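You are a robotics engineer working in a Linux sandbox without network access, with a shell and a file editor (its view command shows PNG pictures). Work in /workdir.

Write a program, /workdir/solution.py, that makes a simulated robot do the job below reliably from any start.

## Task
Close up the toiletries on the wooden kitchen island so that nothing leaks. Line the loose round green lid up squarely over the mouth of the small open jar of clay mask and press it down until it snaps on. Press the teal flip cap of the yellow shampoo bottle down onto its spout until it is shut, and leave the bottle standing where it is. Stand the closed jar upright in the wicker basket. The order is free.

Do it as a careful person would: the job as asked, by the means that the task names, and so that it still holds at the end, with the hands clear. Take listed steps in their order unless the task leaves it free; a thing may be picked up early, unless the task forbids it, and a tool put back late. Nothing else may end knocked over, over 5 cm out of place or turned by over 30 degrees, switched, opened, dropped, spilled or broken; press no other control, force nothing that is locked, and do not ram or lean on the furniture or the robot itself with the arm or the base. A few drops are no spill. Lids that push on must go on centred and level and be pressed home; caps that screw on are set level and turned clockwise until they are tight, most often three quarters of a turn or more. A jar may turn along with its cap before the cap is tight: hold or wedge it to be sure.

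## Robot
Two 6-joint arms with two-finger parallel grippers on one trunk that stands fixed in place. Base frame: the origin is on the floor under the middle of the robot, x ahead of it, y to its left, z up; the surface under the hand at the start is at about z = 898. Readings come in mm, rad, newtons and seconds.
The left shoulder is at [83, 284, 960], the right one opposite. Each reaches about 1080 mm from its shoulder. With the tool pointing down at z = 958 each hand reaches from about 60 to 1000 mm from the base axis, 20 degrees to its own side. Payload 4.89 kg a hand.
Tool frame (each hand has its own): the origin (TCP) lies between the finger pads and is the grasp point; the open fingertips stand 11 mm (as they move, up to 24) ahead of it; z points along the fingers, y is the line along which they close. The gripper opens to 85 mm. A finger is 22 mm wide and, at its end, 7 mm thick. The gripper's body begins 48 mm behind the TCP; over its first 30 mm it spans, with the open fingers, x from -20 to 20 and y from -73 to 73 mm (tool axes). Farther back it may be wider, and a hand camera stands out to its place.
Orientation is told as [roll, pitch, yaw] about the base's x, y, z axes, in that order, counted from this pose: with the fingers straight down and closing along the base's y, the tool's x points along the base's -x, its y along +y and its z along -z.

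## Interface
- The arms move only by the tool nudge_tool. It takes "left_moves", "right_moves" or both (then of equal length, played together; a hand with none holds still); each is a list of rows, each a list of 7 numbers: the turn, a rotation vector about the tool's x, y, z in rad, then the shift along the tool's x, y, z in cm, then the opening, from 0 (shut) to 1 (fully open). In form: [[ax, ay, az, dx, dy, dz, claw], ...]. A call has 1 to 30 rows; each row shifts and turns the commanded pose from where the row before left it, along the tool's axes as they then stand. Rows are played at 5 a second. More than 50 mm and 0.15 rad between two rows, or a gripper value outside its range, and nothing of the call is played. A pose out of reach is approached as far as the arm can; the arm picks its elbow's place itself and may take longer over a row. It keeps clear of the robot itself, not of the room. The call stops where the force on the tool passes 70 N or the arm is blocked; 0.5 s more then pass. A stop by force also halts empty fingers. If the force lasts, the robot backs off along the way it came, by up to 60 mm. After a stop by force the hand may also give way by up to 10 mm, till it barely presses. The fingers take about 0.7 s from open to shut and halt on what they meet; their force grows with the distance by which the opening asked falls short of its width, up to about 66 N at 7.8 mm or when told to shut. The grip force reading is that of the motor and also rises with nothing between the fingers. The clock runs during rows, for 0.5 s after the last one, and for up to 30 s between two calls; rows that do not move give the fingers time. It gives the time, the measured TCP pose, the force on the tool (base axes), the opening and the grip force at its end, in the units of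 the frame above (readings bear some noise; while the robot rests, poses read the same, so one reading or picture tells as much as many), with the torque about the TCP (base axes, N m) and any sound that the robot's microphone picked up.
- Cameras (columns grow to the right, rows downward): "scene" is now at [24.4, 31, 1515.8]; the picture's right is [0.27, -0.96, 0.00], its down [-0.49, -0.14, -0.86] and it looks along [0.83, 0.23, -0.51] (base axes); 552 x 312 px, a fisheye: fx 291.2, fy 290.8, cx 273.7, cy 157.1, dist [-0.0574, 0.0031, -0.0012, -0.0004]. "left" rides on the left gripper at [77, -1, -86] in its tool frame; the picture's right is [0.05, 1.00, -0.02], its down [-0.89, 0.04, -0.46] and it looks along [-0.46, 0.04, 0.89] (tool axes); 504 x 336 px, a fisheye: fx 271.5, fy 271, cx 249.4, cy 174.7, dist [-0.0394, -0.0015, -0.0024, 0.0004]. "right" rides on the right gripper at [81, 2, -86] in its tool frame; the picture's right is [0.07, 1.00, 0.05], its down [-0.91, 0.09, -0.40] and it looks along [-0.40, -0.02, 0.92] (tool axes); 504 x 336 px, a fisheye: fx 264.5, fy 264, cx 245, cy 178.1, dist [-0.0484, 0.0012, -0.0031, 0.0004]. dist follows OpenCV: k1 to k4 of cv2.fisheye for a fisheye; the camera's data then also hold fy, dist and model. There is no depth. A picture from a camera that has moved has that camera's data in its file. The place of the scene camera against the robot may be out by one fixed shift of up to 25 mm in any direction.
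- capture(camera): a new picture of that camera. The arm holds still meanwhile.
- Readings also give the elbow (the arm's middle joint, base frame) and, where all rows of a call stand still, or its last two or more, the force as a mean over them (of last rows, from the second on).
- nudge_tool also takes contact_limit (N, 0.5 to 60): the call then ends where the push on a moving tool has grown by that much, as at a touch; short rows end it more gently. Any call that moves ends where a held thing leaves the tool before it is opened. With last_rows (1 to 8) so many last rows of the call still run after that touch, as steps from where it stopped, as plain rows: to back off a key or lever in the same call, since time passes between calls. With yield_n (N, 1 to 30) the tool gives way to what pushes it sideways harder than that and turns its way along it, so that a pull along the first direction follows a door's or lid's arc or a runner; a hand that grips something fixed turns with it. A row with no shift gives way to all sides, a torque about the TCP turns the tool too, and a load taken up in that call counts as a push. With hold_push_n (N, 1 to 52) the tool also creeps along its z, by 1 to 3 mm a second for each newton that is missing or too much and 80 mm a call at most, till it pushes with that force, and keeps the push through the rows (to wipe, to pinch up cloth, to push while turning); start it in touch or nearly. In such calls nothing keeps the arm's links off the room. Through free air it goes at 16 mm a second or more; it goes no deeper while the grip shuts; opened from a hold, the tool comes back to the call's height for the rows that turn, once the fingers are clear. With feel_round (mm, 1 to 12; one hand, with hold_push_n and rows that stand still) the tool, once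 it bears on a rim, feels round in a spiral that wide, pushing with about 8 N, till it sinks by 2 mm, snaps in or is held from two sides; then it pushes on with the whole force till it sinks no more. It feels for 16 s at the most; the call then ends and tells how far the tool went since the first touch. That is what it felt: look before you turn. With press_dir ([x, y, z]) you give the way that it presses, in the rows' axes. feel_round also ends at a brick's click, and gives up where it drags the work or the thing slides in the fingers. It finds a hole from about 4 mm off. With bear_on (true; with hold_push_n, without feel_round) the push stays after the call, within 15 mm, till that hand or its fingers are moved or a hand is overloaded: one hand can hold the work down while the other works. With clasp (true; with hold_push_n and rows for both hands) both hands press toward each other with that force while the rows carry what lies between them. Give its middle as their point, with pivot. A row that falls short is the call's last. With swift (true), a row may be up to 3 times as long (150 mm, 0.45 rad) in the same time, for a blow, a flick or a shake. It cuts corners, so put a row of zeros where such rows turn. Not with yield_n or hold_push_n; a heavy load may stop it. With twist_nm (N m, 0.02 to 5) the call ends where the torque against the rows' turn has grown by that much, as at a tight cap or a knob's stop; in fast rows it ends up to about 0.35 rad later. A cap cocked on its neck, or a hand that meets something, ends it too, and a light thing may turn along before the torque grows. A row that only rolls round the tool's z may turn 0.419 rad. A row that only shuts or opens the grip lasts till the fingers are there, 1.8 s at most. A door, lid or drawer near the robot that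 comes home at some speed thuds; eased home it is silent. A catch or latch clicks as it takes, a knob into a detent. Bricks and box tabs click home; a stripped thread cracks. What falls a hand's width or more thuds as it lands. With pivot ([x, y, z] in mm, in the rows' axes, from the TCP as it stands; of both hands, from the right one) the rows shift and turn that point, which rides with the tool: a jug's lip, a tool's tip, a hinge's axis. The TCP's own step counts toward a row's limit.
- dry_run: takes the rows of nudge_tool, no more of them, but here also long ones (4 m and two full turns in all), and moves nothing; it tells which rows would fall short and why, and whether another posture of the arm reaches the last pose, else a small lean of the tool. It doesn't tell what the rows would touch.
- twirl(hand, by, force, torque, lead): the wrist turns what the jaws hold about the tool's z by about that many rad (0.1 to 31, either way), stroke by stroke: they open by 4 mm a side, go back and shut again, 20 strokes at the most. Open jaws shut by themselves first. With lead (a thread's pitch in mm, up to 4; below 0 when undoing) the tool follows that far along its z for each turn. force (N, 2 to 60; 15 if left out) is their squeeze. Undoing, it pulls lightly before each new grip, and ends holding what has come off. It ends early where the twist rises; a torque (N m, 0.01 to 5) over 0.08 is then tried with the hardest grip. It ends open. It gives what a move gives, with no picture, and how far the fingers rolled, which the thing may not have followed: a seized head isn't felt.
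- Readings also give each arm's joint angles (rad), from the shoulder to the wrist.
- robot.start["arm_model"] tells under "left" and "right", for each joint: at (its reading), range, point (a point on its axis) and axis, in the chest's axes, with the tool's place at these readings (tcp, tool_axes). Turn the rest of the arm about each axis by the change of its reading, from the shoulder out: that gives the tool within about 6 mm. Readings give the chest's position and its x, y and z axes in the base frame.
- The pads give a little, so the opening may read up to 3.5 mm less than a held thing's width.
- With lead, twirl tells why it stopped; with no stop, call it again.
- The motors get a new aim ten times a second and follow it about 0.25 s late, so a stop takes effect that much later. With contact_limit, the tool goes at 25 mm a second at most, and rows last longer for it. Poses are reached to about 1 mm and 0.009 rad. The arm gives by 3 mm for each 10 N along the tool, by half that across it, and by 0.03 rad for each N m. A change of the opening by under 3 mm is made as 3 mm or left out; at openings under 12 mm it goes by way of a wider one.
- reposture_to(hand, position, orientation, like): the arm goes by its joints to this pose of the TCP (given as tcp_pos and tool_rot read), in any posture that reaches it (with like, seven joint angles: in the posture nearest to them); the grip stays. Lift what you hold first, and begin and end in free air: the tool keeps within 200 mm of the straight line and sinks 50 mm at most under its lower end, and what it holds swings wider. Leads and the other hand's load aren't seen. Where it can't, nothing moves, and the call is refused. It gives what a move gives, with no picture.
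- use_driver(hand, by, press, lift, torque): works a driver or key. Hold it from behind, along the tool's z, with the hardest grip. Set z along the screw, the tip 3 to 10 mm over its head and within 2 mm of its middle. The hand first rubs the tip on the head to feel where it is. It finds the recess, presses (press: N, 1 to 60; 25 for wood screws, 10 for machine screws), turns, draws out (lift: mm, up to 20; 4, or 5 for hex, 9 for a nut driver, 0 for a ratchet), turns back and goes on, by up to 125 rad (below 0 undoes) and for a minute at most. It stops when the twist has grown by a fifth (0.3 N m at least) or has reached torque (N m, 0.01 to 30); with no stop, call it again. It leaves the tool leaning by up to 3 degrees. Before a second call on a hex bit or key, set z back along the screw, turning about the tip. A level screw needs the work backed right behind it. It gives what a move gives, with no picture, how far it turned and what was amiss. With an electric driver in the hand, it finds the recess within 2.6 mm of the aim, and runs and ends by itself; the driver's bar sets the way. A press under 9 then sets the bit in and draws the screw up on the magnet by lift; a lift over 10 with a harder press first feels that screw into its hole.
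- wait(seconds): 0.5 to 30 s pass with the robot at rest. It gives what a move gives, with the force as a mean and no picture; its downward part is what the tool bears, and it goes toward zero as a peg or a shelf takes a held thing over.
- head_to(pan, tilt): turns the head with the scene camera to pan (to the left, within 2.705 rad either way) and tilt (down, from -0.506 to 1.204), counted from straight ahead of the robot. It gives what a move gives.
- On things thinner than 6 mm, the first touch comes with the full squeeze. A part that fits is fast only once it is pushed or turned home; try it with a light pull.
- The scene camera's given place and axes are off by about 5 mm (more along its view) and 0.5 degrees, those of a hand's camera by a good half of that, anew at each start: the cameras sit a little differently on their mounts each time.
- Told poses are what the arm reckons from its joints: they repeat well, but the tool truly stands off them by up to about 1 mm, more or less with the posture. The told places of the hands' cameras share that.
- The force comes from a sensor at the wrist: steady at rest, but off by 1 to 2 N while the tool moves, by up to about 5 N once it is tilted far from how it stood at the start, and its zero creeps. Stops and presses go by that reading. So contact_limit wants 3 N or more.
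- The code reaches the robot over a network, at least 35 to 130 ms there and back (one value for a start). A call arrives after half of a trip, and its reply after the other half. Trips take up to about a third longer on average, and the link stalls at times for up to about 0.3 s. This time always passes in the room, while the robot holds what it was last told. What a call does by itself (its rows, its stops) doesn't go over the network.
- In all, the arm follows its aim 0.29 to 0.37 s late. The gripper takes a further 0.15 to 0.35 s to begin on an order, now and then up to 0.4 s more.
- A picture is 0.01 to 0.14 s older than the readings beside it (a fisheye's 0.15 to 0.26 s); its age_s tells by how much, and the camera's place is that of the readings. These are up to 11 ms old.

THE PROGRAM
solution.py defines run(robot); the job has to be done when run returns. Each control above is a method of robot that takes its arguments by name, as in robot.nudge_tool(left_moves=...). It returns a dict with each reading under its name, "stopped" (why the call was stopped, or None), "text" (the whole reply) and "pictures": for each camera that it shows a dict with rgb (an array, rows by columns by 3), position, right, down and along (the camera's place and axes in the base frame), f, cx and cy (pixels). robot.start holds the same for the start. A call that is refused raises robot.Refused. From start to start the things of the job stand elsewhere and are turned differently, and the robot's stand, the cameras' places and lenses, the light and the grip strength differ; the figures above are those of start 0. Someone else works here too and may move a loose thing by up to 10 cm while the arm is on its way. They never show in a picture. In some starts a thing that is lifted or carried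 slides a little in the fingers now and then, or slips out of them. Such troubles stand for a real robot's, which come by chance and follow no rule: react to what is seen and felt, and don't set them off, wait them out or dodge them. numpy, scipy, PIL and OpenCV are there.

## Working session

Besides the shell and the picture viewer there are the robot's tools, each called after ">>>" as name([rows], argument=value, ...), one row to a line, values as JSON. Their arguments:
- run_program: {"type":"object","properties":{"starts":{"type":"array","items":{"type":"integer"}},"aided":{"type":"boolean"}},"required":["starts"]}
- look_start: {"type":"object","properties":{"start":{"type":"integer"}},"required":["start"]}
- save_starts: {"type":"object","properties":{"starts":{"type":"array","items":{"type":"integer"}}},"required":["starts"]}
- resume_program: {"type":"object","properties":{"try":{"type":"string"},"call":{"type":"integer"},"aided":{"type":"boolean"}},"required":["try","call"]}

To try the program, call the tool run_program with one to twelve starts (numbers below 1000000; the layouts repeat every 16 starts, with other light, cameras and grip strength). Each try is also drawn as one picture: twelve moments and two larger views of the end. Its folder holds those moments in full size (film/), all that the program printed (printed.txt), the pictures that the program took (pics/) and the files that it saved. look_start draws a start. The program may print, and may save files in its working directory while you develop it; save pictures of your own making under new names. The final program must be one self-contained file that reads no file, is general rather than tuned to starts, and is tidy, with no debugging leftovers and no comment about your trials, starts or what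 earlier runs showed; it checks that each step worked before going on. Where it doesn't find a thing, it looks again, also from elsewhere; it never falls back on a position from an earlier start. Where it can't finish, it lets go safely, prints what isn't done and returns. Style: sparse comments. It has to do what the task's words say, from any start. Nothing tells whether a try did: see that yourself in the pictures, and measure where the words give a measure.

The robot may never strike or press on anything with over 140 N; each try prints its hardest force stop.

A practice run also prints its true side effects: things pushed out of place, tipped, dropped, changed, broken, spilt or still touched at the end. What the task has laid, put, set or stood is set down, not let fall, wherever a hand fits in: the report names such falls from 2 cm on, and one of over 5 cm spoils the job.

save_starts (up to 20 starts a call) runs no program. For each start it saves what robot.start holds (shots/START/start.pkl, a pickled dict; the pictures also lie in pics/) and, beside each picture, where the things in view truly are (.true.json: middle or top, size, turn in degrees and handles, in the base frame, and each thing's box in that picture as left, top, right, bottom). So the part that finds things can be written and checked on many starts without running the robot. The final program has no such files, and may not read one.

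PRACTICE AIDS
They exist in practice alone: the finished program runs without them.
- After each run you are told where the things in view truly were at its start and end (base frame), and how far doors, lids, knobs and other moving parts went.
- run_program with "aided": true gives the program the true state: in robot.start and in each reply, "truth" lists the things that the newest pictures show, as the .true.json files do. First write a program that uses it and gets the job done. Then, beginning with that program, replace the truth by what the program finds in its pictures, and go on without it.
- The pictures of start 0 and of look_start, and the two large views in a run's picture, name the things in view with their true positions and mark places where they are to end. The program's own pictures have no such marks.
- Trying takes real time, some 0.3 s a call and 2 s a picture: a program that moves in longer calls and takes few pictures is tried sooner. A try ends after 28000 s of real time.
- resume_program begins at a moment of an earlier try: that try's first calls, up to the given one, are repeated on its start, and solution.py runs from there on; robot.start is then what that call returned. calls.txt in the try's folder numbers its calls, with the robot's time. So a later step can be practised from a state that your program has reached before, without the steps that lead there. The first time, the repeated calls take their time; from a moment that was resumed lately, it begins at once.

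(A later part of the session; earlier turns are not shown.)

```bash
cd /workdir && ls dev runs | head -80 && wc -l dev/*.py && cat dev/build.sh
```

```text
dev:
a_geom.py
b_view.py
base0.py
build.sh
c_map.py
caponly.py
d_find.py
data.py
dbg.py
e1.py
e2.py
e3.py
e4.py
e5.py
e_hand.py
ed.py
exp_base.py
f_job.py
faults.py
flap.sh
flaps.py
grips.py
held.sh
lay.py
mock.py
mont.py
mover.py
moves.py
plan.py
press.sh
rec.py
seat.py
stow.py
sumy.py
synth.py
tr.sh
x1.py
x2.py
x3.py

runs:
003_start6
004_start6
005_start0
005_start1
005_start10
005_start11
005_start2
005_start3
005_start4
005_start5
005_start6
005_start7
005_start8
005_start9
006_start103
006_start104
006_start106
006_start109
006_start110
006_start114
006_start115
006_start12
006_start13
006_start14
006_start15
006_start16
007_start0
007_start1
007_start103
007_start106
007_start11
007_start115
007_start12
007_start13
007_start14
007_start4
007_start5
007_start6
   141 dev/a_geom.py
    72 dev/b_view.py
    50 dev/base0.py
   138 dev/c_map.py
     1 dev/caponly.py
   306 dev/d_find.py
    74 dev/data.py
    49 dev/dbg.py
    16 dev/e1.py
    38 dev/e2.py
    26 dev/e3.py
    30 dev/e4.py
    41 dev/e5.py
   290 dev/e_hand.py
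     9 dev/ed.py
    19 dev/exp_base.py
   599 dev/f_job.py
    21 dev/faults.py
    26 dev/flaps.py
    12 dev/grips.py
    13 dev/lay.py
    26 dev/mock.py
    13 dev/mont.py
    27 dev/mover.py
    13 dev/moves.py
    13 dev/plan.py
    16 dev/rec.py
    20 dev/seat.py
    18 dev/stow.py
     9 dev/sumy.py
    74 dev/synth.py
    13 dev/x1.py
    13 dev/x2.py
    19 dev/x3.py
  2245 total
cd /workdir; if [ "$1" = final ]; then cat dev/[a-z]_*.py > solution.py; else cat dev/[a-z]_*.py dev/dbg.py "$@" > solution.py; fi; python3 -m py_compile solution.py && wc -l solution.py
```

```bash
cd /workdir && cat dev/f_job.py
```

```text
# ---------------------------------------------------------------- the job

class Hold:
    """How a hand holds the lid or the jar: the tool's lean, and the thing's top and its upward axis in the tool frame."""

    def __init__(self, hand, name, lean, yaws=YAWS, swing=0.0):
        self.hand, self.name, self.lean, self.yaws, self.swing = hand, name, lean, yaws, swing
        self.up = tool_axes(0.0, lean)[2]
        if name == "lid":
            self.height, self.top = LID_HEIGHT, self.up * (4.4 - 11 * abs(math.sin(lean))) + (0, 0, 12.5)
        else:
            self.height, self.top = CLOSED_HEIGHT, self.up * 5 + (0, 0, 2)

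    def axes(self, yaw):
        """Tool axes that keep the thing level."""
        return tool_axes(yaw, self.lean) @ turn(np.cross(self.up, tool_axes(0.0, self.lean)[2]))

    def swung(self):
        """The hold for setting down, once the hand has swung about the line of its grip."""
        if not self.swing:
            return self
        hold = Hold(self.hand, self.name, self.lean + self.swing)
        hold.height, hold.top = 46.0, self.top + 5 * (hold.up - self.up)
        return hold

    def way_up(self, place, rise):
        """The shift that lifts the thing off a place; a high lift draws toward the shoulder, to stay in reach."""
        return UP * rise - heading(self.hand.bearing(place)) * np.interp(rise, (110, 175), (0, 45))

    def rims(self):
        rims = np.concatenate([circle(-UP * depth, LID_RADIUS, 12) for depth in (0, self.height)])
        return self.top + rims @ self.axes(0.0)


class FlapStroke:
    """One stroke that brings the flap over, with the fingers astride the cap.

    The bottle would tip before the hinge turns, so the front finger backs it while the hand rolls about that
    fingertip and the rear finger lifts the flap. A flap that lies far back would jam between closing fingers,
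    so they then close only as far as to touch it, and it takes a further stroke.
    """

    JAMS, FOLDED, ROLLED = 1.8, 0.55, 0.68
    HEAD_STARTS = (0.0, 0.07, 0.14)

    def __init__(self, cap, axes, head_start):
        back, hinge, angle = heading(cap[3]), heading(cap[3] - math.pi / 2), cap[4]
        first = np.interp(angle, (1.8, 2.25, 2.6), (0.17 + head_start, head_start, 0))
        depth = np.interp(angle, (2.25, 2.6), (8, 20))
        front = cap[:3] - back * CAP_RADIUS - UP * depth
        room = OPEN - (swing(cap, UP * FLAP_TOP - back * FLAP_END) - front) @ turn(hinge * first) @ back
        if angle + head_start > self.JAMS:
            self.width, fold = OPEN - room + 2 if room > 5.5 else OPEN, 0 * UP
        else:
            self.width, fold, room = 58.0, -23 * back - 12 * UP, 24.0

        def pose(roll, width, shift=0.0):
            rolled = turn(hinge * roll) @ axes
            tip = (-11 * np.clip(2 * axes[2, 0], -1, 1), -np.sign(axes[:, 1] @ back) * width / 2, fingertip(width))
            return front + shift - rolled @ tip, rolled

        wide, close = -back * min(room - 8, room / 2), -back * max(room / 2, min(room, 4))
        self.above = [pose(first + more, OPEN, wide + UP * (depth + rise)) for more, rise in ((0.4, 70), (0.15, 42))]
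        self.astride = [pose(first, OPEN, shift) for shift in (wide + UP * (depth + 11), close + UP * (depth + 6), close)]
        self.rolling = [pose(roll, self.width) for roll in np.linspace(first, self.ROLLED, 12)]
        self.folding = [pose(self.ROLLED, self.width, fold)]
        self.leaving = [pose(self.ROLLED, self.width, fold - 16 * back + UP * rise) for rise in (20, 70)]
        self.poses = self.above + self.astride + self.rolling[3::4] + self.folding + self.leaving


class Job:
    STATIONS = {"left": [(-260, 60), (-110, 250), (70, 290), (70, 60)],
                "right": [(-150, -70), (-120, -270), (90, -290), (150, -70)]}
    LEANS = {"lid": (0.0, -0.15, 0.15, -0.3, 0.3), "jar": (0.0, -0.2, 0.2, -0.3, -0.4, 0.4, -0.5, -0.6, 0.6, -0.7, -0.8, -0.9)}
    FAR, NEAR = 110.0, 42.0

    def __init__(self, robot):
        readings = dict(robot.start)
        self.robot, self.heard = robot, set()
        self.hands = [Hand(robot, name, readings, self.heard) for name in HANDS]
        self.planner = Planner(self.hands)
        self.tops = self.planner.loose
        self.scales = {"lid": 1.0, "jar": 1.0}
        self.level = ROUGH_LEVEL
        self.island = self.basket = self.hold = self.tumbled = None
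        self.teal = []
        self.surveys = 0
        self.shut = self.covered = self.snapped = self.stowed = False

    def undone(self):
        """The names of the steps that are left, each with its method if it can be taken yet."""
        upright = self.tumbled is None
        steps = (("shut the flip cap", self.shut_cap, self.shut),
                 ("set upright what has tumbled", self.turn_over, upright),
                 ("snap the lid on the jar", upright and self.close_jar, self.snapped),
                 ("stand the closed jar in the basket", upright and self.snapped and self.stow_jar, self.stowed))
        return [(name, step) for name, step, done in steps if not done]

    # ------------------------------------------------------------ looking round

    def find_island(self):
        for pan, tilt in ((0.0, 0.65), (0.4, 0.8), (-0.4, 0.8)):
            self.robot.head_to(pan=pan, tilt=tilt)
            self.robot.wait(seconds=0.5)
            middle = island_middle(View(self.robot.capture(camera="scene")["pictures"]["scene"]), ROUGH_LEVEL)
            if middle is not None:
                return middle
        raise Trouble("the island is not in sight")

    def survey(self):
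        """Map the island and find the things on it, each time from other places."""
        for hand in self.hands:
            self.planner.park(hand)
            hand.grip(OPEN)
        if self.island is None:
            self.island = self.find_island()
        middle = self.island + heading(2.4 * self.surveys) * (60 if self.surveys else 0)
        height = 440 if self.surveys % 2 else 500
        self.surveys += 1
        pairs = []
        for hand in self.hands:
            self.planner.make_way_for(hand)
            views = [view for x, y in self.STATIONS[hand.name]
                     for view in self.planner.pair(hand, middle + (x, y, 0), height)]
            if views:
                hand.calibrate(views)
            pairs += [Stereo(*both, ROUGH_LEVEL) for both in zip(views[::2], views[1::2])]
        if not pairs:
            raise Trouble("the hands can't get over the island")
        self.take_stock(pairs)

    def take_stock(self, pairs):
        self.level = commonest_height(pairs)
        terrain = Terrain(pairs, self.level)
        self.basket = find_basket(terrain)
        self.teal = teal_places(pairs, self.level)

        def likeliest(find, height):
            finds = [find(pair.views, at_height(pair.eye, self.level + height), 330) for pair in pairs]
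            for _, found in sorted(finds, key=lambda find: -find[0]):
                if found is not None and abs(terrain.height_at(found) - height + 3) < 27:
                    return found[:3]
            return None

        tops, tumbled = {"jar": likeliest(find_lid, CLOSED_HEIGHT)}, None
        if tops["jar"] is None:
            tops = {"jar": likeliest(find_jar, JAR_HEIGHT), "lid": likeliest(find_lid, LID_HEIGHT)}
            if tops["lid"] is None:
                tops["lid"] = tumbled = find_upturned_lid(pairs, self.level)
            if tops["lid"] is None and self.snapped:
                tumbled = find_fallen_jar(pairs, terrain)
                tops = {"jar": tumbled}
        self.tumbled = tumbled if tumbled is not None and tumbled[4] > 1 else None
        self.covered = "lid" not in tops
        self.snapped &= self.covered
        self.tops.clear()
        self.tops.update({name: top[:3] for name, top in tops.items() if top is not None})
        for top in self.tops.values():
            terrain = terrain.trimmed(top, 62, 85)
        self.planner.terrain = terrain

    def top_of(self, name):
        if name not in self.tops:
            raise Trouble(f"the {name} is not in sight")
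        return self.tops[name]

    def look(self, hand):
        """A picture; of what the hand holds, the place in the fingers is measured anew and then ruled out."""
        view, hold = hand.picture(), self.hold
        if hold:
            tcp, axes = view.tool
            if (hold.name == "lid" or self.covered) and self.tumbled is None:
                lid = measure_lid([view], tcp + axes @ hold.top, self.scales["lid"], tilt=0.2)
                if lid is None:
                    raise Trouble(f"the {hold.name} is not in the fingers as it should be")
                hold.top, hold.up = (lid[:3] - tcp) @ axes, turn([lid[4], -lid[3], 0])[:, 2] @ axes
                hand.load = hold.rims()
            view.hide(tcp + hand.load @ axes.T)
        return view

    def sight(self, views, name, reach=0, freedom=0.001):
        """Find the lid or the jar in these views, within reach of its known place. Returns how far off it was."""
        top, shows = self.tops[name], "lid" if self.covered else name
        measure, find = (measure_lid, find_lid) if shows == "lid" else (measure_jar, find_jar)
        if self.tumbled is not None:
            found = measure_tumbled(views, [*top, *self.tumbled[3:]])[1]
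        else:
            found = measure(views, top, self.scales[shows], freedom)
            if found is None and shows == "lid":
                found = measure(views, top, self.scales[shows], freedom, tilt=0.2)
            if found is None and reach:
                found = find(views, top, reach)[1]
            if found is not None and len(views) > 1:
                self.scales[shows] = found[-1]
        if found is None or self.planner.terrain.height_at(found) > 40:
            return None
        self.tops[name] = found[:3]
        return flat_distance(found, top)

    def seek(self, hand, name):
        """Look for a thing that has been moved, from over its last place and from round about."""
        for place in (self.tops[name], *circle(self.tops[name], 90, 3)):
            back = heading(hand.bearing(place))
            eyes = [place + UP * height - back * by for by in (0, 60, 130) for height in (320, 390, 460)]
            cost, tcps, axes = self.planner.viewpoints(hand, place, eyes)
            if np.isfinite(cost):
                self.planner.travel(hand, tcps[0], axes)
                if self.sight([self.look(hand)], name, 200) is not None:
                    return
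        raise Trouble(f"the {name} is no longer where it was")

    # ------------------------------------------------------------ choosing holds and places

    def best_pose(self, hold, tops, loaded, rise=FAR, extra=0.0, at=()):
        """The best way to have the held thing's top at one of these places, coming from above: cost, top, yaw."""
        yaws = YAWS if loaded else hold.yaws
        tops, axes = np.reshape(tops, (-1, 3)), hold.axes(yaws)
        if not len(tops):
            return np.inf, None, None
        tcps = (tops[:, None] - axes @ hold.top).reshape(-1, 1, 3) + np.outer((0, 0.3, 0.65, 1), hold.way_up(tops[0], rise))
        costs = self.planner.rate(hold.hand, tcps, np.tile(axes, (len(tops), 1, 1)), width=OPEN, alone=True,
                                  load=hold.rims() if loaded else [], at=(hold.name, *at))
        costs = costs.reshape(len(tops), -1) + np.reshape(extra, (-1, 1))
        place, yaw = np.unravel_index(np.argmin(costs), costs.shape)
        return costs[place, yaw], tops[place], yaws[yaw]

    def best_hold(self, name, tops, holds=None, **how):
        """The best hold for taking the thing to one of these places, or None if no hand can."""
        holds = holds or [Hold(hand, name, lean) for hand in self.hands for lean in self.LEANS[name]]
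        costs = []
        for hold in holds:
            cost = self.best_pose(hold, self.top_of(name), False)[0] + abs(hold.lean) * (150 if name == "lid" else 40)
            costs.append(cost + self.best_pose(hold.swung(), tops, True, **how)[0] if np.isfinite(cost) else cost)
        return holds[np.argmin(costs)] if np.isfinite(min(costs)) else None

    def free_places(self, height, *shunned):
        """Roomy places on the island that both hands reach."""
        terrain = self.planner.terrain
        free = (terrain.inland > 90) & (terrain.distance(terrain.grid + UP * 20) > 80)
        for hand in self.hands:
            free &= flat_distance(terrain.grid, hand.arm.base) < 800
        for place in (*self.tops.values(), *shunned):
            free &= flat_distance(terrain.grid, place) > 110
        if self.basket is not None:
            free &= self.basket < 0
        return np.array([at_height(place, self.level + height) for place in terrain.grid[::4, ::4][free[::4, ::4]]])

    # ------------------------------------------------------------ taking and setting down

    def close_in(self, hold, name, stations):
        """Come up to the lid or the jar, looking from far and from near and following it if it is moved."""
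        hand = hold.hand
        self.planner.make_way_for(hand)
        for _ in range(6):
            cost, _, yaw = self.best_pose(hold, self.tops[name], hold is self.hold, at=(name,))
            if np.isinf(cost):
                raise Trouble(f"the hand has no room at the {name}")
            self.planner.travel(hand, *stations(yaw)[0])
            first = self.look(hand)
            off = self.sight([first], name, 150)
            if off is None:
                self.seek(hand, name)
            elif off < 12:
                far, near = stations(yaw)
                if hand.follow([near], 5, contact_limit=8):
                    raise Trouble(f"the hand met something on its way to the {name}")
                second = self.look(hand)
                off = self.sight([second], name)
                if off is not None and off < 4 and self.sight([first, second], name, freedom=0.01) is not None:
                    return yaw
                hand.follow([far], 20)
        raise Trouble(f"the {name} does not stay in sight")

    def grasp(self, hold):
        hand, name = hold.hand, hold.name

        def stations(yaw):
            axes = hold.axes(yaw)
            return [(self.tops[name] - axes @ hold.top + UP * rise, axes) for rise in (self.FAR, self.NEAR)]

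        axes = hold.axes(self.close_in(hold, name, stations))
        tcp = self.tops[name] - axes @ hold.top
        if name == "lid" and self.tops[name][2] < self.level + 30:
            # The open fingers feel for the surface, then rise by what they grow in shutting.
            growth = (fingertip(2 * LID_RADIUS) - fingertip(OPEN) + 1) * UP
            touched = hand.follow([(tcp + UP * 20, axes), (tcp - growth - UP * 8, axes)], 2, contact_limit=4)
            if not touched or hand.pose()[0][2] > (tcp - growth)[2] + 5:
                raise Trouble("the fingers did not come down beside the lid")
            hand.shift(growth)
        elif hand.follow([(tcp + UP * 30, axes), (tcp, axes)], 3, contact_limit=4):
            raise Trouble(f"the fingers did not come down beside the {name}")
        hand.grip(0.0 if name == "lid" or self.covered else 2 * JAR_RADIUS * self.scales["jar"] - 5)
        if not hand.grips():
            raise Trouble(f"the fingers missed the {name}")
        hold.top = (self.tops.pop(name) - hand.pose()[0]) @ axes * (1, 0, 1)
        self.hold, hand.load = hold, hold.rims()

    def take(self, plan):
        """Lift the lid or the jar and return the hold. If it has slid in the fingers, put it back and take it anew."""
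        hand, name = plan.hand, plan.name
        for _ in range(5):
            hold = copy.copy(plan)
            self.grasp(hold)
            tcp, axes = hand.pose()
            top = hold.top
            if hand.shift(UP * self.FAR, 12):
                raise Trouble(f"the {name} did not come up")
            view = self.look(hand)
            if self.covered and measure_jar([view], tcp + axes @ top - UP * (CLOSED_HEIGHT - JAR_HEIGHT)) is not None:
                self.tops["jar"], self.covered, self.snapped = tcp + axes @ top, False, False
                hold.name, hold.height = "lid", LID_HEIGHT
                raise Trouble("the lid came off the jar")
            if np.linalg.norm(hold.top - top) < (2.5 if name == "lid" else 6):
                return hold
            if not hand.follow([(tcp + UP * 22, axes)], 15):
                hand.follow([(tcp, axes)], 2, contact_limit=4)
            if not hand.grips():
                raise Trouble(f"the {name} slipped out of the fingers")
            self.let_go()
            hand.rise_to(tcp[2] + self.FAR)
        raise Trouble(f"the {name} keeps sliding in the fingers")

    def let_go(self):
        hold, self.hold = self.hold, None
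        tcp, axes = hold.hand.pose()
        hold.hand.grip(OPEN)
        hold.hand.load = []
        self.tops["jar" if self.covered else hold.name] = tcp + axes @ hold.top

    def set_down(self, tops, rise=FAR, extra=0.0):
        hold, hand = self.hold, self.hold.hand
        cost, top, yaw = self.best_pose(hold, tops, True, rise, extra)
        if np.isinf(cost):
            raise Trouble(f"there is no room to set the {hold.name} down")

        def over(height):
            return top - hold.axes(yaw) @ hold.top + hold.way_up(top, height), hold.axes(yaw)

        self.planner.travel(hand, *over(rise))
        self.look(hand)
        if hand.follow([over(rise), over(20)], 5, contact_limit=6):
            raise Trouble(f"the {hold.name} met something on its way down")
        self.look(hand)
        if not hand.follow([over(15), over(-14)], 2, contact_limit=4):
            raise Trouble(f"the {hold.name} found nothing to stand on")
        self.let_go()
        hand.follow([over(30), over(rise)], 15)
        if self.tumbled is None and self.sight([self.look(hand)], hold.name, 60) is None:
            raise Trouble(f"the {hold.name} does not stand where it was set")

    def bring_out_jar(self):
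        places = self.free_places(CLOSED_HEIGHT)
        hold = self.best_hold("jar", places)
        if hold is None:
            raise Trouble("no hand can get at the jar")
        self.take(hold)
        self.set_down(places)

    def turn_over(self):
        """Give what has tumbled a good quarter turn, from which the lid topples on; lacking room, bring it out."""
        name, (way, tilt) = "jar" if self.covered else "lid", self.tumbled[3:5]
        by = 1.85 if name == "lid" else min(tilt, math.pi - ON_ITS_SIDE)
        for share, steepest in ((1, 1.11), (0, 1.8)):
            holds = [Hold(hand, name, lean, YAWS if tilt > 2.3 else np.array([yaw]), share * swing)
                     for hand in self.hands for yaw, swing in ((way, by), (way + math.pi, -by))
                     for lean in np.arange(-1.05, 0.7, 0.1) if abs(lean + swing) < steepest]
            places = self.free_places(holds[0].swung().height)
            plan = self.best_hold(name, places, holds)
            if plan:
                self.hold = self.take(plan).swung()
                self.set_down(places)
                self.survey()
                return
        raise Trouble(f"no hand can get at the {name}")

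    # ------------------------------------------------------------ the lid

    def put_lid_on(self):
        if not self.best_hold("lid", self.top_of("jar"), at=("jar",)):
            self.bring_out_jar()
        plan = self.best_hold("lid", self.top_of("jar"), at=("jar",))
        if plan is None:
            raise Trouble("no hand can take the lid to the jar")
        hold = self.take(plan)
        hand = hold.hand
        for tries_left in (3, 2, 1, 0):
            if self.seat_lid(hold) or not tries_left:
                break
            hand.rise_to(hand.pose()[0][2] + 80)
        self.covered, self.snapped = True, hand.press_home("snap", (8,))
        self.let_go()
        hand.rise_to(hand.pose()[0][2] + 85)

    def seat_lid(self, hold):
        """Line the lid up over the mouth and lower it. Returns whether it went down round the rim."""
        hand = hold.hand

        def over(yaw, gap, aside=0.0):
            axes = hold.axes(yaw)
            return self.tops["jar"] + UP * (LID_HEIGHT + gap) + heading(yaw) * aside - axes @ hold.top, axes

        def stations(yaw):
            # Held aside as far as there is room, the lid hides less of the jar.
            for aside in (48, 36, 24, 12, 0):
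                poses = [over(yaw, self.FAR, 1.3 * aside), over(yaw, 20, aside)]
                tcps = np.linspace(poses[0][0], poses[1][0], 4)
                if self.planner.rate(hand, tcps[None], poses[0][1][None], at=("jar",))[0] < 70:
                    break
            return poses

        def seated():
            return hand.pose()[0][2] < over(yaw, -3.3)[0][2] or "snap" in self.heard

        yaw = self.close_in(hold, "jar", stations)
        hand.follow([over(yaw, 16), over(yaw, 5)], 4, contact_limit=5)
        hand.true_up(over(yaw, 5)[0])
        self.heard.discard("snap")
        if not hand.shift(-UP * 17, 1.5, contact_limit=4):
            raise Trouble("the lid did not meet the jar")
        if not seated():
            hand.stay(1, hold_push_n=8, feel_round=3, press_dir=(-hand.aim[1][2]).tolist())
        return seated()

    def press_lid(self):
        def pressing(axes):
            return pressing_poses(self.top_of("jar"), axes)

        hand, choice = self.planner.begin(pressing, YAWS, width=0.0, at=("jar",))
        if self.lid_lies_level(hand):
            snapped = hand.press_with_tips(pressing(*choice), "snap")
            self.snapped = self.lid_lies_level(hand) and snapped

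    def lid_lies_level(self, hand):
        lid = measure_lid([hand.picture()], self.tops["jar"], self.scales["lid"], tilt=0.2)
        if lid is None or flat_distance(lid, self.tops["jar"]) > 12:
            raise Trouble("the jar is no longer where it was")
        self.tops["jar"] = lid[:3]
        return np.hypot(*lid[3:5]) < 0.07

    def close_jar(self):
        if not self.covered:
            self.put_lid_on()
        if not self.snapped:
            self.press_lid()
        if not self.snapped:
            # Without a snap, lifting the jar by its lid shows whether that is fast.
            self.bring_out_jar()
            self.snapped = True

    # ------------------------------------------------------------ the basket

    def stow_jar(self):
        if self.basket is None:
            raise Trouble("the basket is not in sight")
        inset = self.basket[::2, ::2]
        places = self.planner.terrain.grid[::2, ::2][inset > 68] + UP * (CLOSED_HEIGHT + 3)
        how = {"rise": 175.0, "extra": np.maximum(110 - inset[inset > 68], 0) / 4}
        if not self.best_hold("jar", places, **how):
            self.bring_out_jar()
        hold = self.best_hold("jar", places, **how)
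        if hold is None:
            raise Trouble("no hand can take the jar to the basket")
        self.take(hold)
        self.set_down(places, **how)
        self.stowed = True

    # ------------------------------------------------------------ the flip cap

    def view_cap(self):
        """Measure the cap from above and then along its hinge."""
        for place in self.teal:
            hand = min(self.hands, key=lambda hand: flat_distance(hand.arm.base, place))
            self.planner.make_way_for(hand)
            back, views, cap = -heading(hand.bearing(place)), [], None
            eyes = [place + UP * up + back * by for by in (30, 80, 140) for up in (220, 280)]
            while len(views) < 2:
                cost, tcps, axes = self.planner.viewpoints(hand, place, eyes)
                if np.isinf(cost):
                    break
                self.planner.travel(hand, tcps[0], axes)
                views.append(hand.picture())
                cap = find_cap(views, place, 20)
                if cap is None:
                    break
                side = heading(cap[3] + math.pi / 2)
                side *= np.sign(side @ back)
                eyes = [place + UP * up + side * by for by in (150, -150) for up in (110, 160, 220)]
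            if cap is not None and self.planner.terrain.height_at(cap) > DECK_HEIGHT / 2:
                return fit(cap_shape, cap, [10, 10, 3, 0.2, 0.4, 0.02], views, (3.0, 2.0))[0]
        raise Trouble("the flip cap is not in sight")

    def recheck_cap(self, hand, cap, tolerance=0.3):
        """Bring the cap's place up to date, and its flap's angle if that is out by more than the tolerance."""
        seen = measure_flap(hand.picture(), cap)
        if seen is None or flat_distance(seen, cap) > 8:
            raise Trouble("the shampoo bottle is no longer where it was")
        cap[:2] = seen[:2]
        if abs(seen[4] - cap[4]) > tolerance:
            cap[4] = seen[4]

    def go_to_cap(self, cap, width, path, yaws, *options):
        terrain = self.planner.terrain.trimmed(cap[:3] + heading(cap[3]) * 14, 66, DECK_HEIGHT + 65, DECK_HEIGHT - 70)
        hand, choice = self.planner.begin(path, cap[3] + yaws, *options, width=width, terrain=terrain)
        self.recheck_cap(hand, cap)
        return hand, choice

    def fold_flap(self, cap):
        hand, choice = self.go_to_cap(cap, OPEN, lambda *choice: FlapStroke(cap, *choice).poses,
                                      YAWS[6::12], FlapStroke.HEAD_STARTS)

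        def move(poses):
            if hand.follow(poses, 4, contact_limit=8):
                raise Trouble("the hand met something at the flip cap")

        move(FlapStroke(cap, *choice).above)
        self.recheck_cap(hand, cap)
        stroke = FlapStroke(cap, *choice)
        move(stroke.astride)
        self.recheck_cap(hand, cap)
        hand.grip(stroke.width)
        move(stroke.rolling)
        hand.follow(stroke.folding, 3, contact_limit=6)
        hand.grip(OPEN)
        hand.follow(stroke.leaving, 8)
        self.recheck_cap(hand, cap, 0)

    def press_flap(self, cap):
        def pressing(axes):
            back = heading(cap[3])
            return pressing_poses(cap[:3] - 15 * back + UP * (FLAP_TOP + 2), axes, 18 * back)

        hand, choice = self.go_to_cap(cap, 0.0, pressing, YAWS)
        if cap[4] < FlapStroke.FOLDED:
            clicked = hand.press_with_tips(pressing(*choice), "click")
            self.recheck_cap(hand, cap, 0)
            self.shut = clicked and cap[4] < 0.25

    def shut_cap(self):
        cap = self.view_cap()
        for _ in range(6):
            if cap[4] < FlapStroke.FOLDED:
                self.press_flap(cap)
            else:
                self.heard.discard("click")
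                self.fold_flap(cap)
            if self.shut:
                return
        raise Trouble("the flip cap did not click shut")

    # ------------------------------------------------------------ getting out of trouble

    def still_holds(self):
        if self.hold and not self.hold.hand.grips():
            self.hold.hand.load, self.hold = [], None
        return self.hold is not None

    def back_off(self):
        """Lift the hands clear and set down whatever is still held."""
        for hand in self.hands:
            if hand.width() > 5 and not (self.still_holds() and self.hold.hand is hand):
                hand.grip(OPEN)
            z = hand.pose()[0][2]
            if z < self.level + 300:
                hand.rise_to(max(z + 50, self.level + 190))
        for _ in range(3):
            if self.still_holds():
                with contextlib.suppress(Trouble):
                    self.set_down(self.free_places(self.hold.height, self.hold.hand.aim[0]))
        if self.still_holds():
            hand = self.hold.hand
            z = hand.pose()[0][2]
            hand.shift(UP * (self.level - z), 4, contact_limit=4)
            self.let_go()
            hand.rise_to(z)


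def run(robot):
    job = Job(robot)
    mishaps = (Trouble, robot.Refused, ValueError)
    attempts, lost = collections.Counter(), True
    while ready := [(name, step) for name, step in job.undone() if step and attempts[name] < 6]:
        name, step = ready[0]
        try:
            if lost:
                job.survey()
            else:
                step()
                attempts[name] += 1
            lost = False
        except mishaps as trouble:
            print(f"Trouble in trying to {name}: {trouble}")
            attempts[name] += 1
            lost = True
            with contextlib.suppress(*mishaps):
                job.back_off()
    for hand in job.hands:
        with contextlib.suppress(*mishaps):
            job.planner.park(hand)
    print("Not done: " + "; ".join(name for name, _ in job.undone()) if job.undone() else "Done.")
```

```bash
cd /workdir && cat dev/faults.py; cat dev/tr.sh; for n in 0 2 4 9; do echo == $n; cat runs/027_start$n/printed.txt | head -20; sh dev/tr.sh 027_start$n | grep -E "turn_over|take_stock|best_hold|\*\*" | cut -c1-220 | head -40; done
```

```text
_n = collections.Counter()
_travel = Planner.travel
def _travel2(s, hand, tcp, axes):
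    job = _JOB[0]
    if job.hold and job.hold.name == 'jar' and job.snapped and hand is job.hold.hand and _n['drop'] < 2 and job.tumbled is None and not _n['tumbled']:
        _n['drop'] += 1
        if _n['drop'] == 1: _travel(s, hand, tcp, axes)
        hand.grip(OPEN); hand.grip(0.0); _p('  ** dropped jar')
    _n['tumbled'] += job.covered and job.tumbled is not None
    return _travel(s, hand, tcp, axes)
Planner.travel = _travel2
_JOB = []; _init = Job.__init__
def _init2(s, r): _init(s, r); _JOB.append(s); s.shut = True
Job.__init__ = _init2
_stock = Job.take_stock
def _stock2(s, pairs):
    _stock(s, pairs)
    if s.surveys == 1: s.tumbled = np.array([*s.tops['lid'], 0, math.pi, LID_HEIGHT])
Job.take_stock = _stock2
#!/bin/sh
# usage: tr.sh run_dir
sed -E "s/\"(left|right) joints allow a turn about the tool's z of\": \[[^]]*\],? ?//; s/'stopped in row[^}]*\}/}/; s/\{\}//; s/np\.float64//g; s/array//g; s/contact_limit/lim/; s/ cpu 0\.[0-9]//" /workdir/runs/$1/trace.txt
== 0
Trouble in trying to stand the closed jar in the basket: the jar is not in the fingers as it should be
Trouble in trying to stand the closed jar in the basket: the jar is not in the fingers as it should be
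Trouble in trying to set upright what has tumbled: no hand can get at the jar
Trouble in trying to set upright what has tumbled: no hand can get at the jar
Trouble in trying to set upright what has tumbled: no hand can get at the jar
Trouble in trying to set upright what has tumbled: no hand can get at the jar
Not done: set upright what has tumbled; stand the closed jar in the basket
  >> take_stock (901.0, {'jar': ([735.5, 427. , 949.2]), 'lid': ([540.5,  52.7, 903.9])}, [([ 866.2,  414.7, 1095.5])], None) cpu 5.8
  >> best_hold ('left', 'lid', (-0.9500000000000001), 1.85)
  >> take_stock (900.0, {'jar': ([736.1, 426.6, 950.5]), 'lid': ([469.8, -69.9, 908.7])}, [([ 865.2,  409.4, 1094.5])], ([469.8, -69.9, 908.7,   0. ,   3.1,   8.8])) cpu 7.4
  >> turn_over None cpu 14.3
  >> best_hold ('right', 'lid', (-1.05), 1.85)
  >> take_stock (900.0, {'jar': ([737.7, 427.1, 947.9]), 'lid': ([582.9,  19.1, 902. ])}, [([ 868.5,  411.9, 1094.5])], None) cpu 5.6
  >> turn_over None cpu 12.1
  >> best_hold ('left', 'lid', 0.0, 0.0)
  >> best_hold ('left', 'lid', 0.0, 0.0)
  >> best_hold ('left', 'jar', 0.4, 0.0)
  >> best_hold ('left', 'jar', 0.4, 0.0)
  ** dropped jar
  >> take_stock (900.0, {'jar': ([915.8, 116.7, 955.4])}, [([ 865.5,  409.1, 1094.5])], None) cpu 2.4
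  >> best_hold ('left', 'jar', -0.4, 0.0)
  >> best_hold ('left', 'jar', -0.4, 0.0)
  ** dropped jar
  >> take_stock (900.0, {'jar': ([927.4, 178.3, 941.7])}, [([ 856.3,  400.4, 1094.5])], ([927.4, 178.3, 941.7,   1.3,   1.5,  52. ])) cpu 8.6
  >> best_hold None
  >> best_hold None
  !! turn_over no hand can get at the jar 
  >> take_stock (900.0, {'jar': ([924.1, 179.7, 940.1])}, [([ 867.3,  413.5, 1094.5])], ([924.1, 179.7, 940.1,   1.4,   1.5,  52. ])) cpu 8.8
  >> best_hold None
  >> best_hold None
  !! turn_over no hand can get at the jar 
  >> take_stock (900.0, {'jar': ([924.9, 177.3, 945.3])}, [([ 865. ,  412.9, 1094.5])], ([924.9, 177.3, 945.3,   1.4,   1.5,  52. ])) cpu 8.5
  >> best_hold None
  >> best_hold None
  !! turn_over no hand can get at the jar 
  >> take_stock (900.0, {'jar': ([927.9, 174.7, 939. ])}, [([ 859.1,  408. , 1094.5])], ([927.9, 174.7, 939. ,   1.3,   1.5,  52. ])) cpu 9.2
  >> best_hold None
  >> best_hold None
  !! turn_over no hand can get at the jar 
== 2
Trouble in trying to stand the closed jar in the basket: the jar is not in the fingers as it should be
Trouble in trying to stand the closed jar in the basket: the jar is not in the fingers as it should be
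Done.
  >> take_stock (906.7, {'jar': ([720.3,  41.1, 958.9]), 'lid': ([585.1, -40.7, 912. ])}, [([ 952.8,  227.4, 1101.2])], None) cpu 5.9
  >> best_hold ('right', 'lid', (-1.05), 1.85)
  >> take_stock (906.8, {'jar': ([721.5,  38. , 958.5]), 'lid': ([453.6, -35.4, 916.3])}, [([ 952.5,  228. , 1101.3])], ([453.6, -35.4, 916.3,   0.3,   3.1,   8.8])) cpu 7.1
  >> turn_over None cpu 13.6
  >> best_hold ('right', 'lid', (-1.05), 1.85)
  >> take_stock (905.8, {'jar': ([719.6,  40.7, 957.7]), 'lid': ([578.1,  31.9, 913.9])}, [([ 950.5,  223.6, 1100.3])], None) cpu 5.6
  >> turn_over None cpu 11.9
  >> best_hold ('right', 'lid', 0.0, 0.0)
  >> best_hold ('right', 'lid', 0.0, 0.0)
  >> best_hold ('right', 'jar', 0.0, 0.0)
  >> best_hold ('right', 'jar', 0.0, 0.0)
  ** dropped jar
  >> take_stock (908.4, {'jar': ([ 837.6, -250.7,  963.8])}, [([ 955. ,  228. , 1102.9])], None) cpu 2.3
  >> best_hold ('right', 'jar', 0.0, 0.0)
  >> best_hold ('right', 'jar', 0.0, 0.0)
  ** dropped jar
  >> take_stock (905.8, {'jar': ([ 874.3, -255. ,  962.3])}, [([ 952.8,  228.6, 1100.3])], None) cpu 2.5
  >> best_hold ('right', 'jar', 0.0, 0.0)
  >> best_hold ('right', 'jar', 0.0, 0.0)
== 4
Trouble in trying to stand the closed jar in the basket: the jar is not in the fingers as it should be
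Trouble in trying to stand the closed jar in the basket: the jar is not in the fingers as it should be
Done.
  >> take_stock (898.0, {'jar': ([ 655.2, -116.1,  946.5]), 'lid': ([531.9, -83.7, 901.9])}, [([ 841.6,   51.9, 1092.5])], None) cpu 5.6
  >> best_hold ('right', 'lid', (-0.9500000000000001), 1.85)
  >> take_stock (896.5, {'jar': ([ 655.9, -118.1,  945.2]), 'lid': ([ 537.9, -211.9,  903.4])}, [([ 842.5,   51.1, 1091. ])], ([ 537.9, -211.9,  903.4,   -0. ,    3.1,    8.8])) cpu 7.2
  >> turn_over None cpu 13.6
  >> best_hold ('right', 'lid', (-1.05), 1.85)
  >> take_stock (897.0, {'jar': ([ 651.8, -116.8,  945.1]), 'lid': ([ 481. , -148.2,  898. ])}, [([ 843.6,   51.3, 1091.5])], None) cpu 5.7
  >> turn_over None cpu 12.2
  >> best_hold ('right', 'lid', 0.0, 0.0)
  >> best_hold ('right', 'lid', 0.0, 0.0)
  >> best_hold ('right', 'jar', 0.0, 0.0)
  >> best_hold ('right', 'jar', 0.0, 0.0)
  ** dropped jar
  >> take_stock (897.4, {'jar': ([ 886.3, -282.8,  951.5])}, [([ 835.8,   48.4, 1091.9])], None) cpu 2.5
  >> best_hold ('right', 'jar', 0.0, 0.0)
  >> best_hold ('right', 'jar', 0.0, 0.0)
  ** dropped jar
  >> take_stock (896.1, {'jar': ([ 884.6, -281.6,  950. ])}, [([ 843. ,   53.4, 1090.6])], None) cpu 2.4
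  >> best_hold ('right', 'jar', 0.0, 0.0)
  >> best_hold ('right', 'jar', 0.0, 0.0)
== 9
Trouble in trying to stand the closed jar in the basket: the jar is not in the fingers as it should be
Trouble in trying to stand the closed jar in the basket: the jar is not in the fingers as it should be
Done.
  >> take_stock (913.1, {'jar': ([684.4, 129.9, 960.9]), 'lid': ([558.9, -63.8, 912.3])}, [([ 881.1,   63.7, 1107.6])], None) cpu 5.6
  >> best_hold ('right', 'lid', (-0.9500000000000001), 1.85)
  >> take_stock (907.6, {'jar': ([683.8, 130.2, 959.2]), 'lid': ([ 475.2, -147.4,  916.5])}, [([ 880.9,   64.5, 1102.1])], ([ 475.2, -147.4,  916.5,    0.6,    3.1,    8.8])) cpu 7.0
  >> turn_over None cpu 13.5
  >> best_hold ('right', 'lid', (-1.05), 1.85)
  >> take_stock (913.4, {'jar': ([683.4, 130.4, 959.5]), 'lid': ([462.4, -48.8, 913.4])}, [([ 875.5,   57.5, 1107.9])], None) cpu 5.5
  >> turn_over None cpu 11.9
  >> best_hold ('left', 'lid', 0.0, 0.0)
  >> best_hold ('left', 'lid', 0.0, 0.0)
  >> best_hold ('right', 'jar', -0.4, 0.0)
  >> best_hold ('right', 'jar', -0.4, 0.0)
  ** dropped jar
  >> take_stock (908.5, {'jar': ([ 980. , -229.8,  958.4])}, [([ 883.4,   64.6, 1103. ])], None) cpu 2.5
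  >> best_hold ('right', 'jar', -0.4, 0.0)
  >> best_hold ('right', 'jar', -0.4, 0.0)
  ** dropped jar
  >> take_stock (905.8, {'jar': ([ 992.1, -211.9,  957.7])}, [([ 880.7,   63.7, 1100.3])], None) cpu 2.4
  >> best_hold ('right', 'jar', -0.5, 0.0)
  >> best_hold ('right', 'jar', -0.5, 0.0)
```

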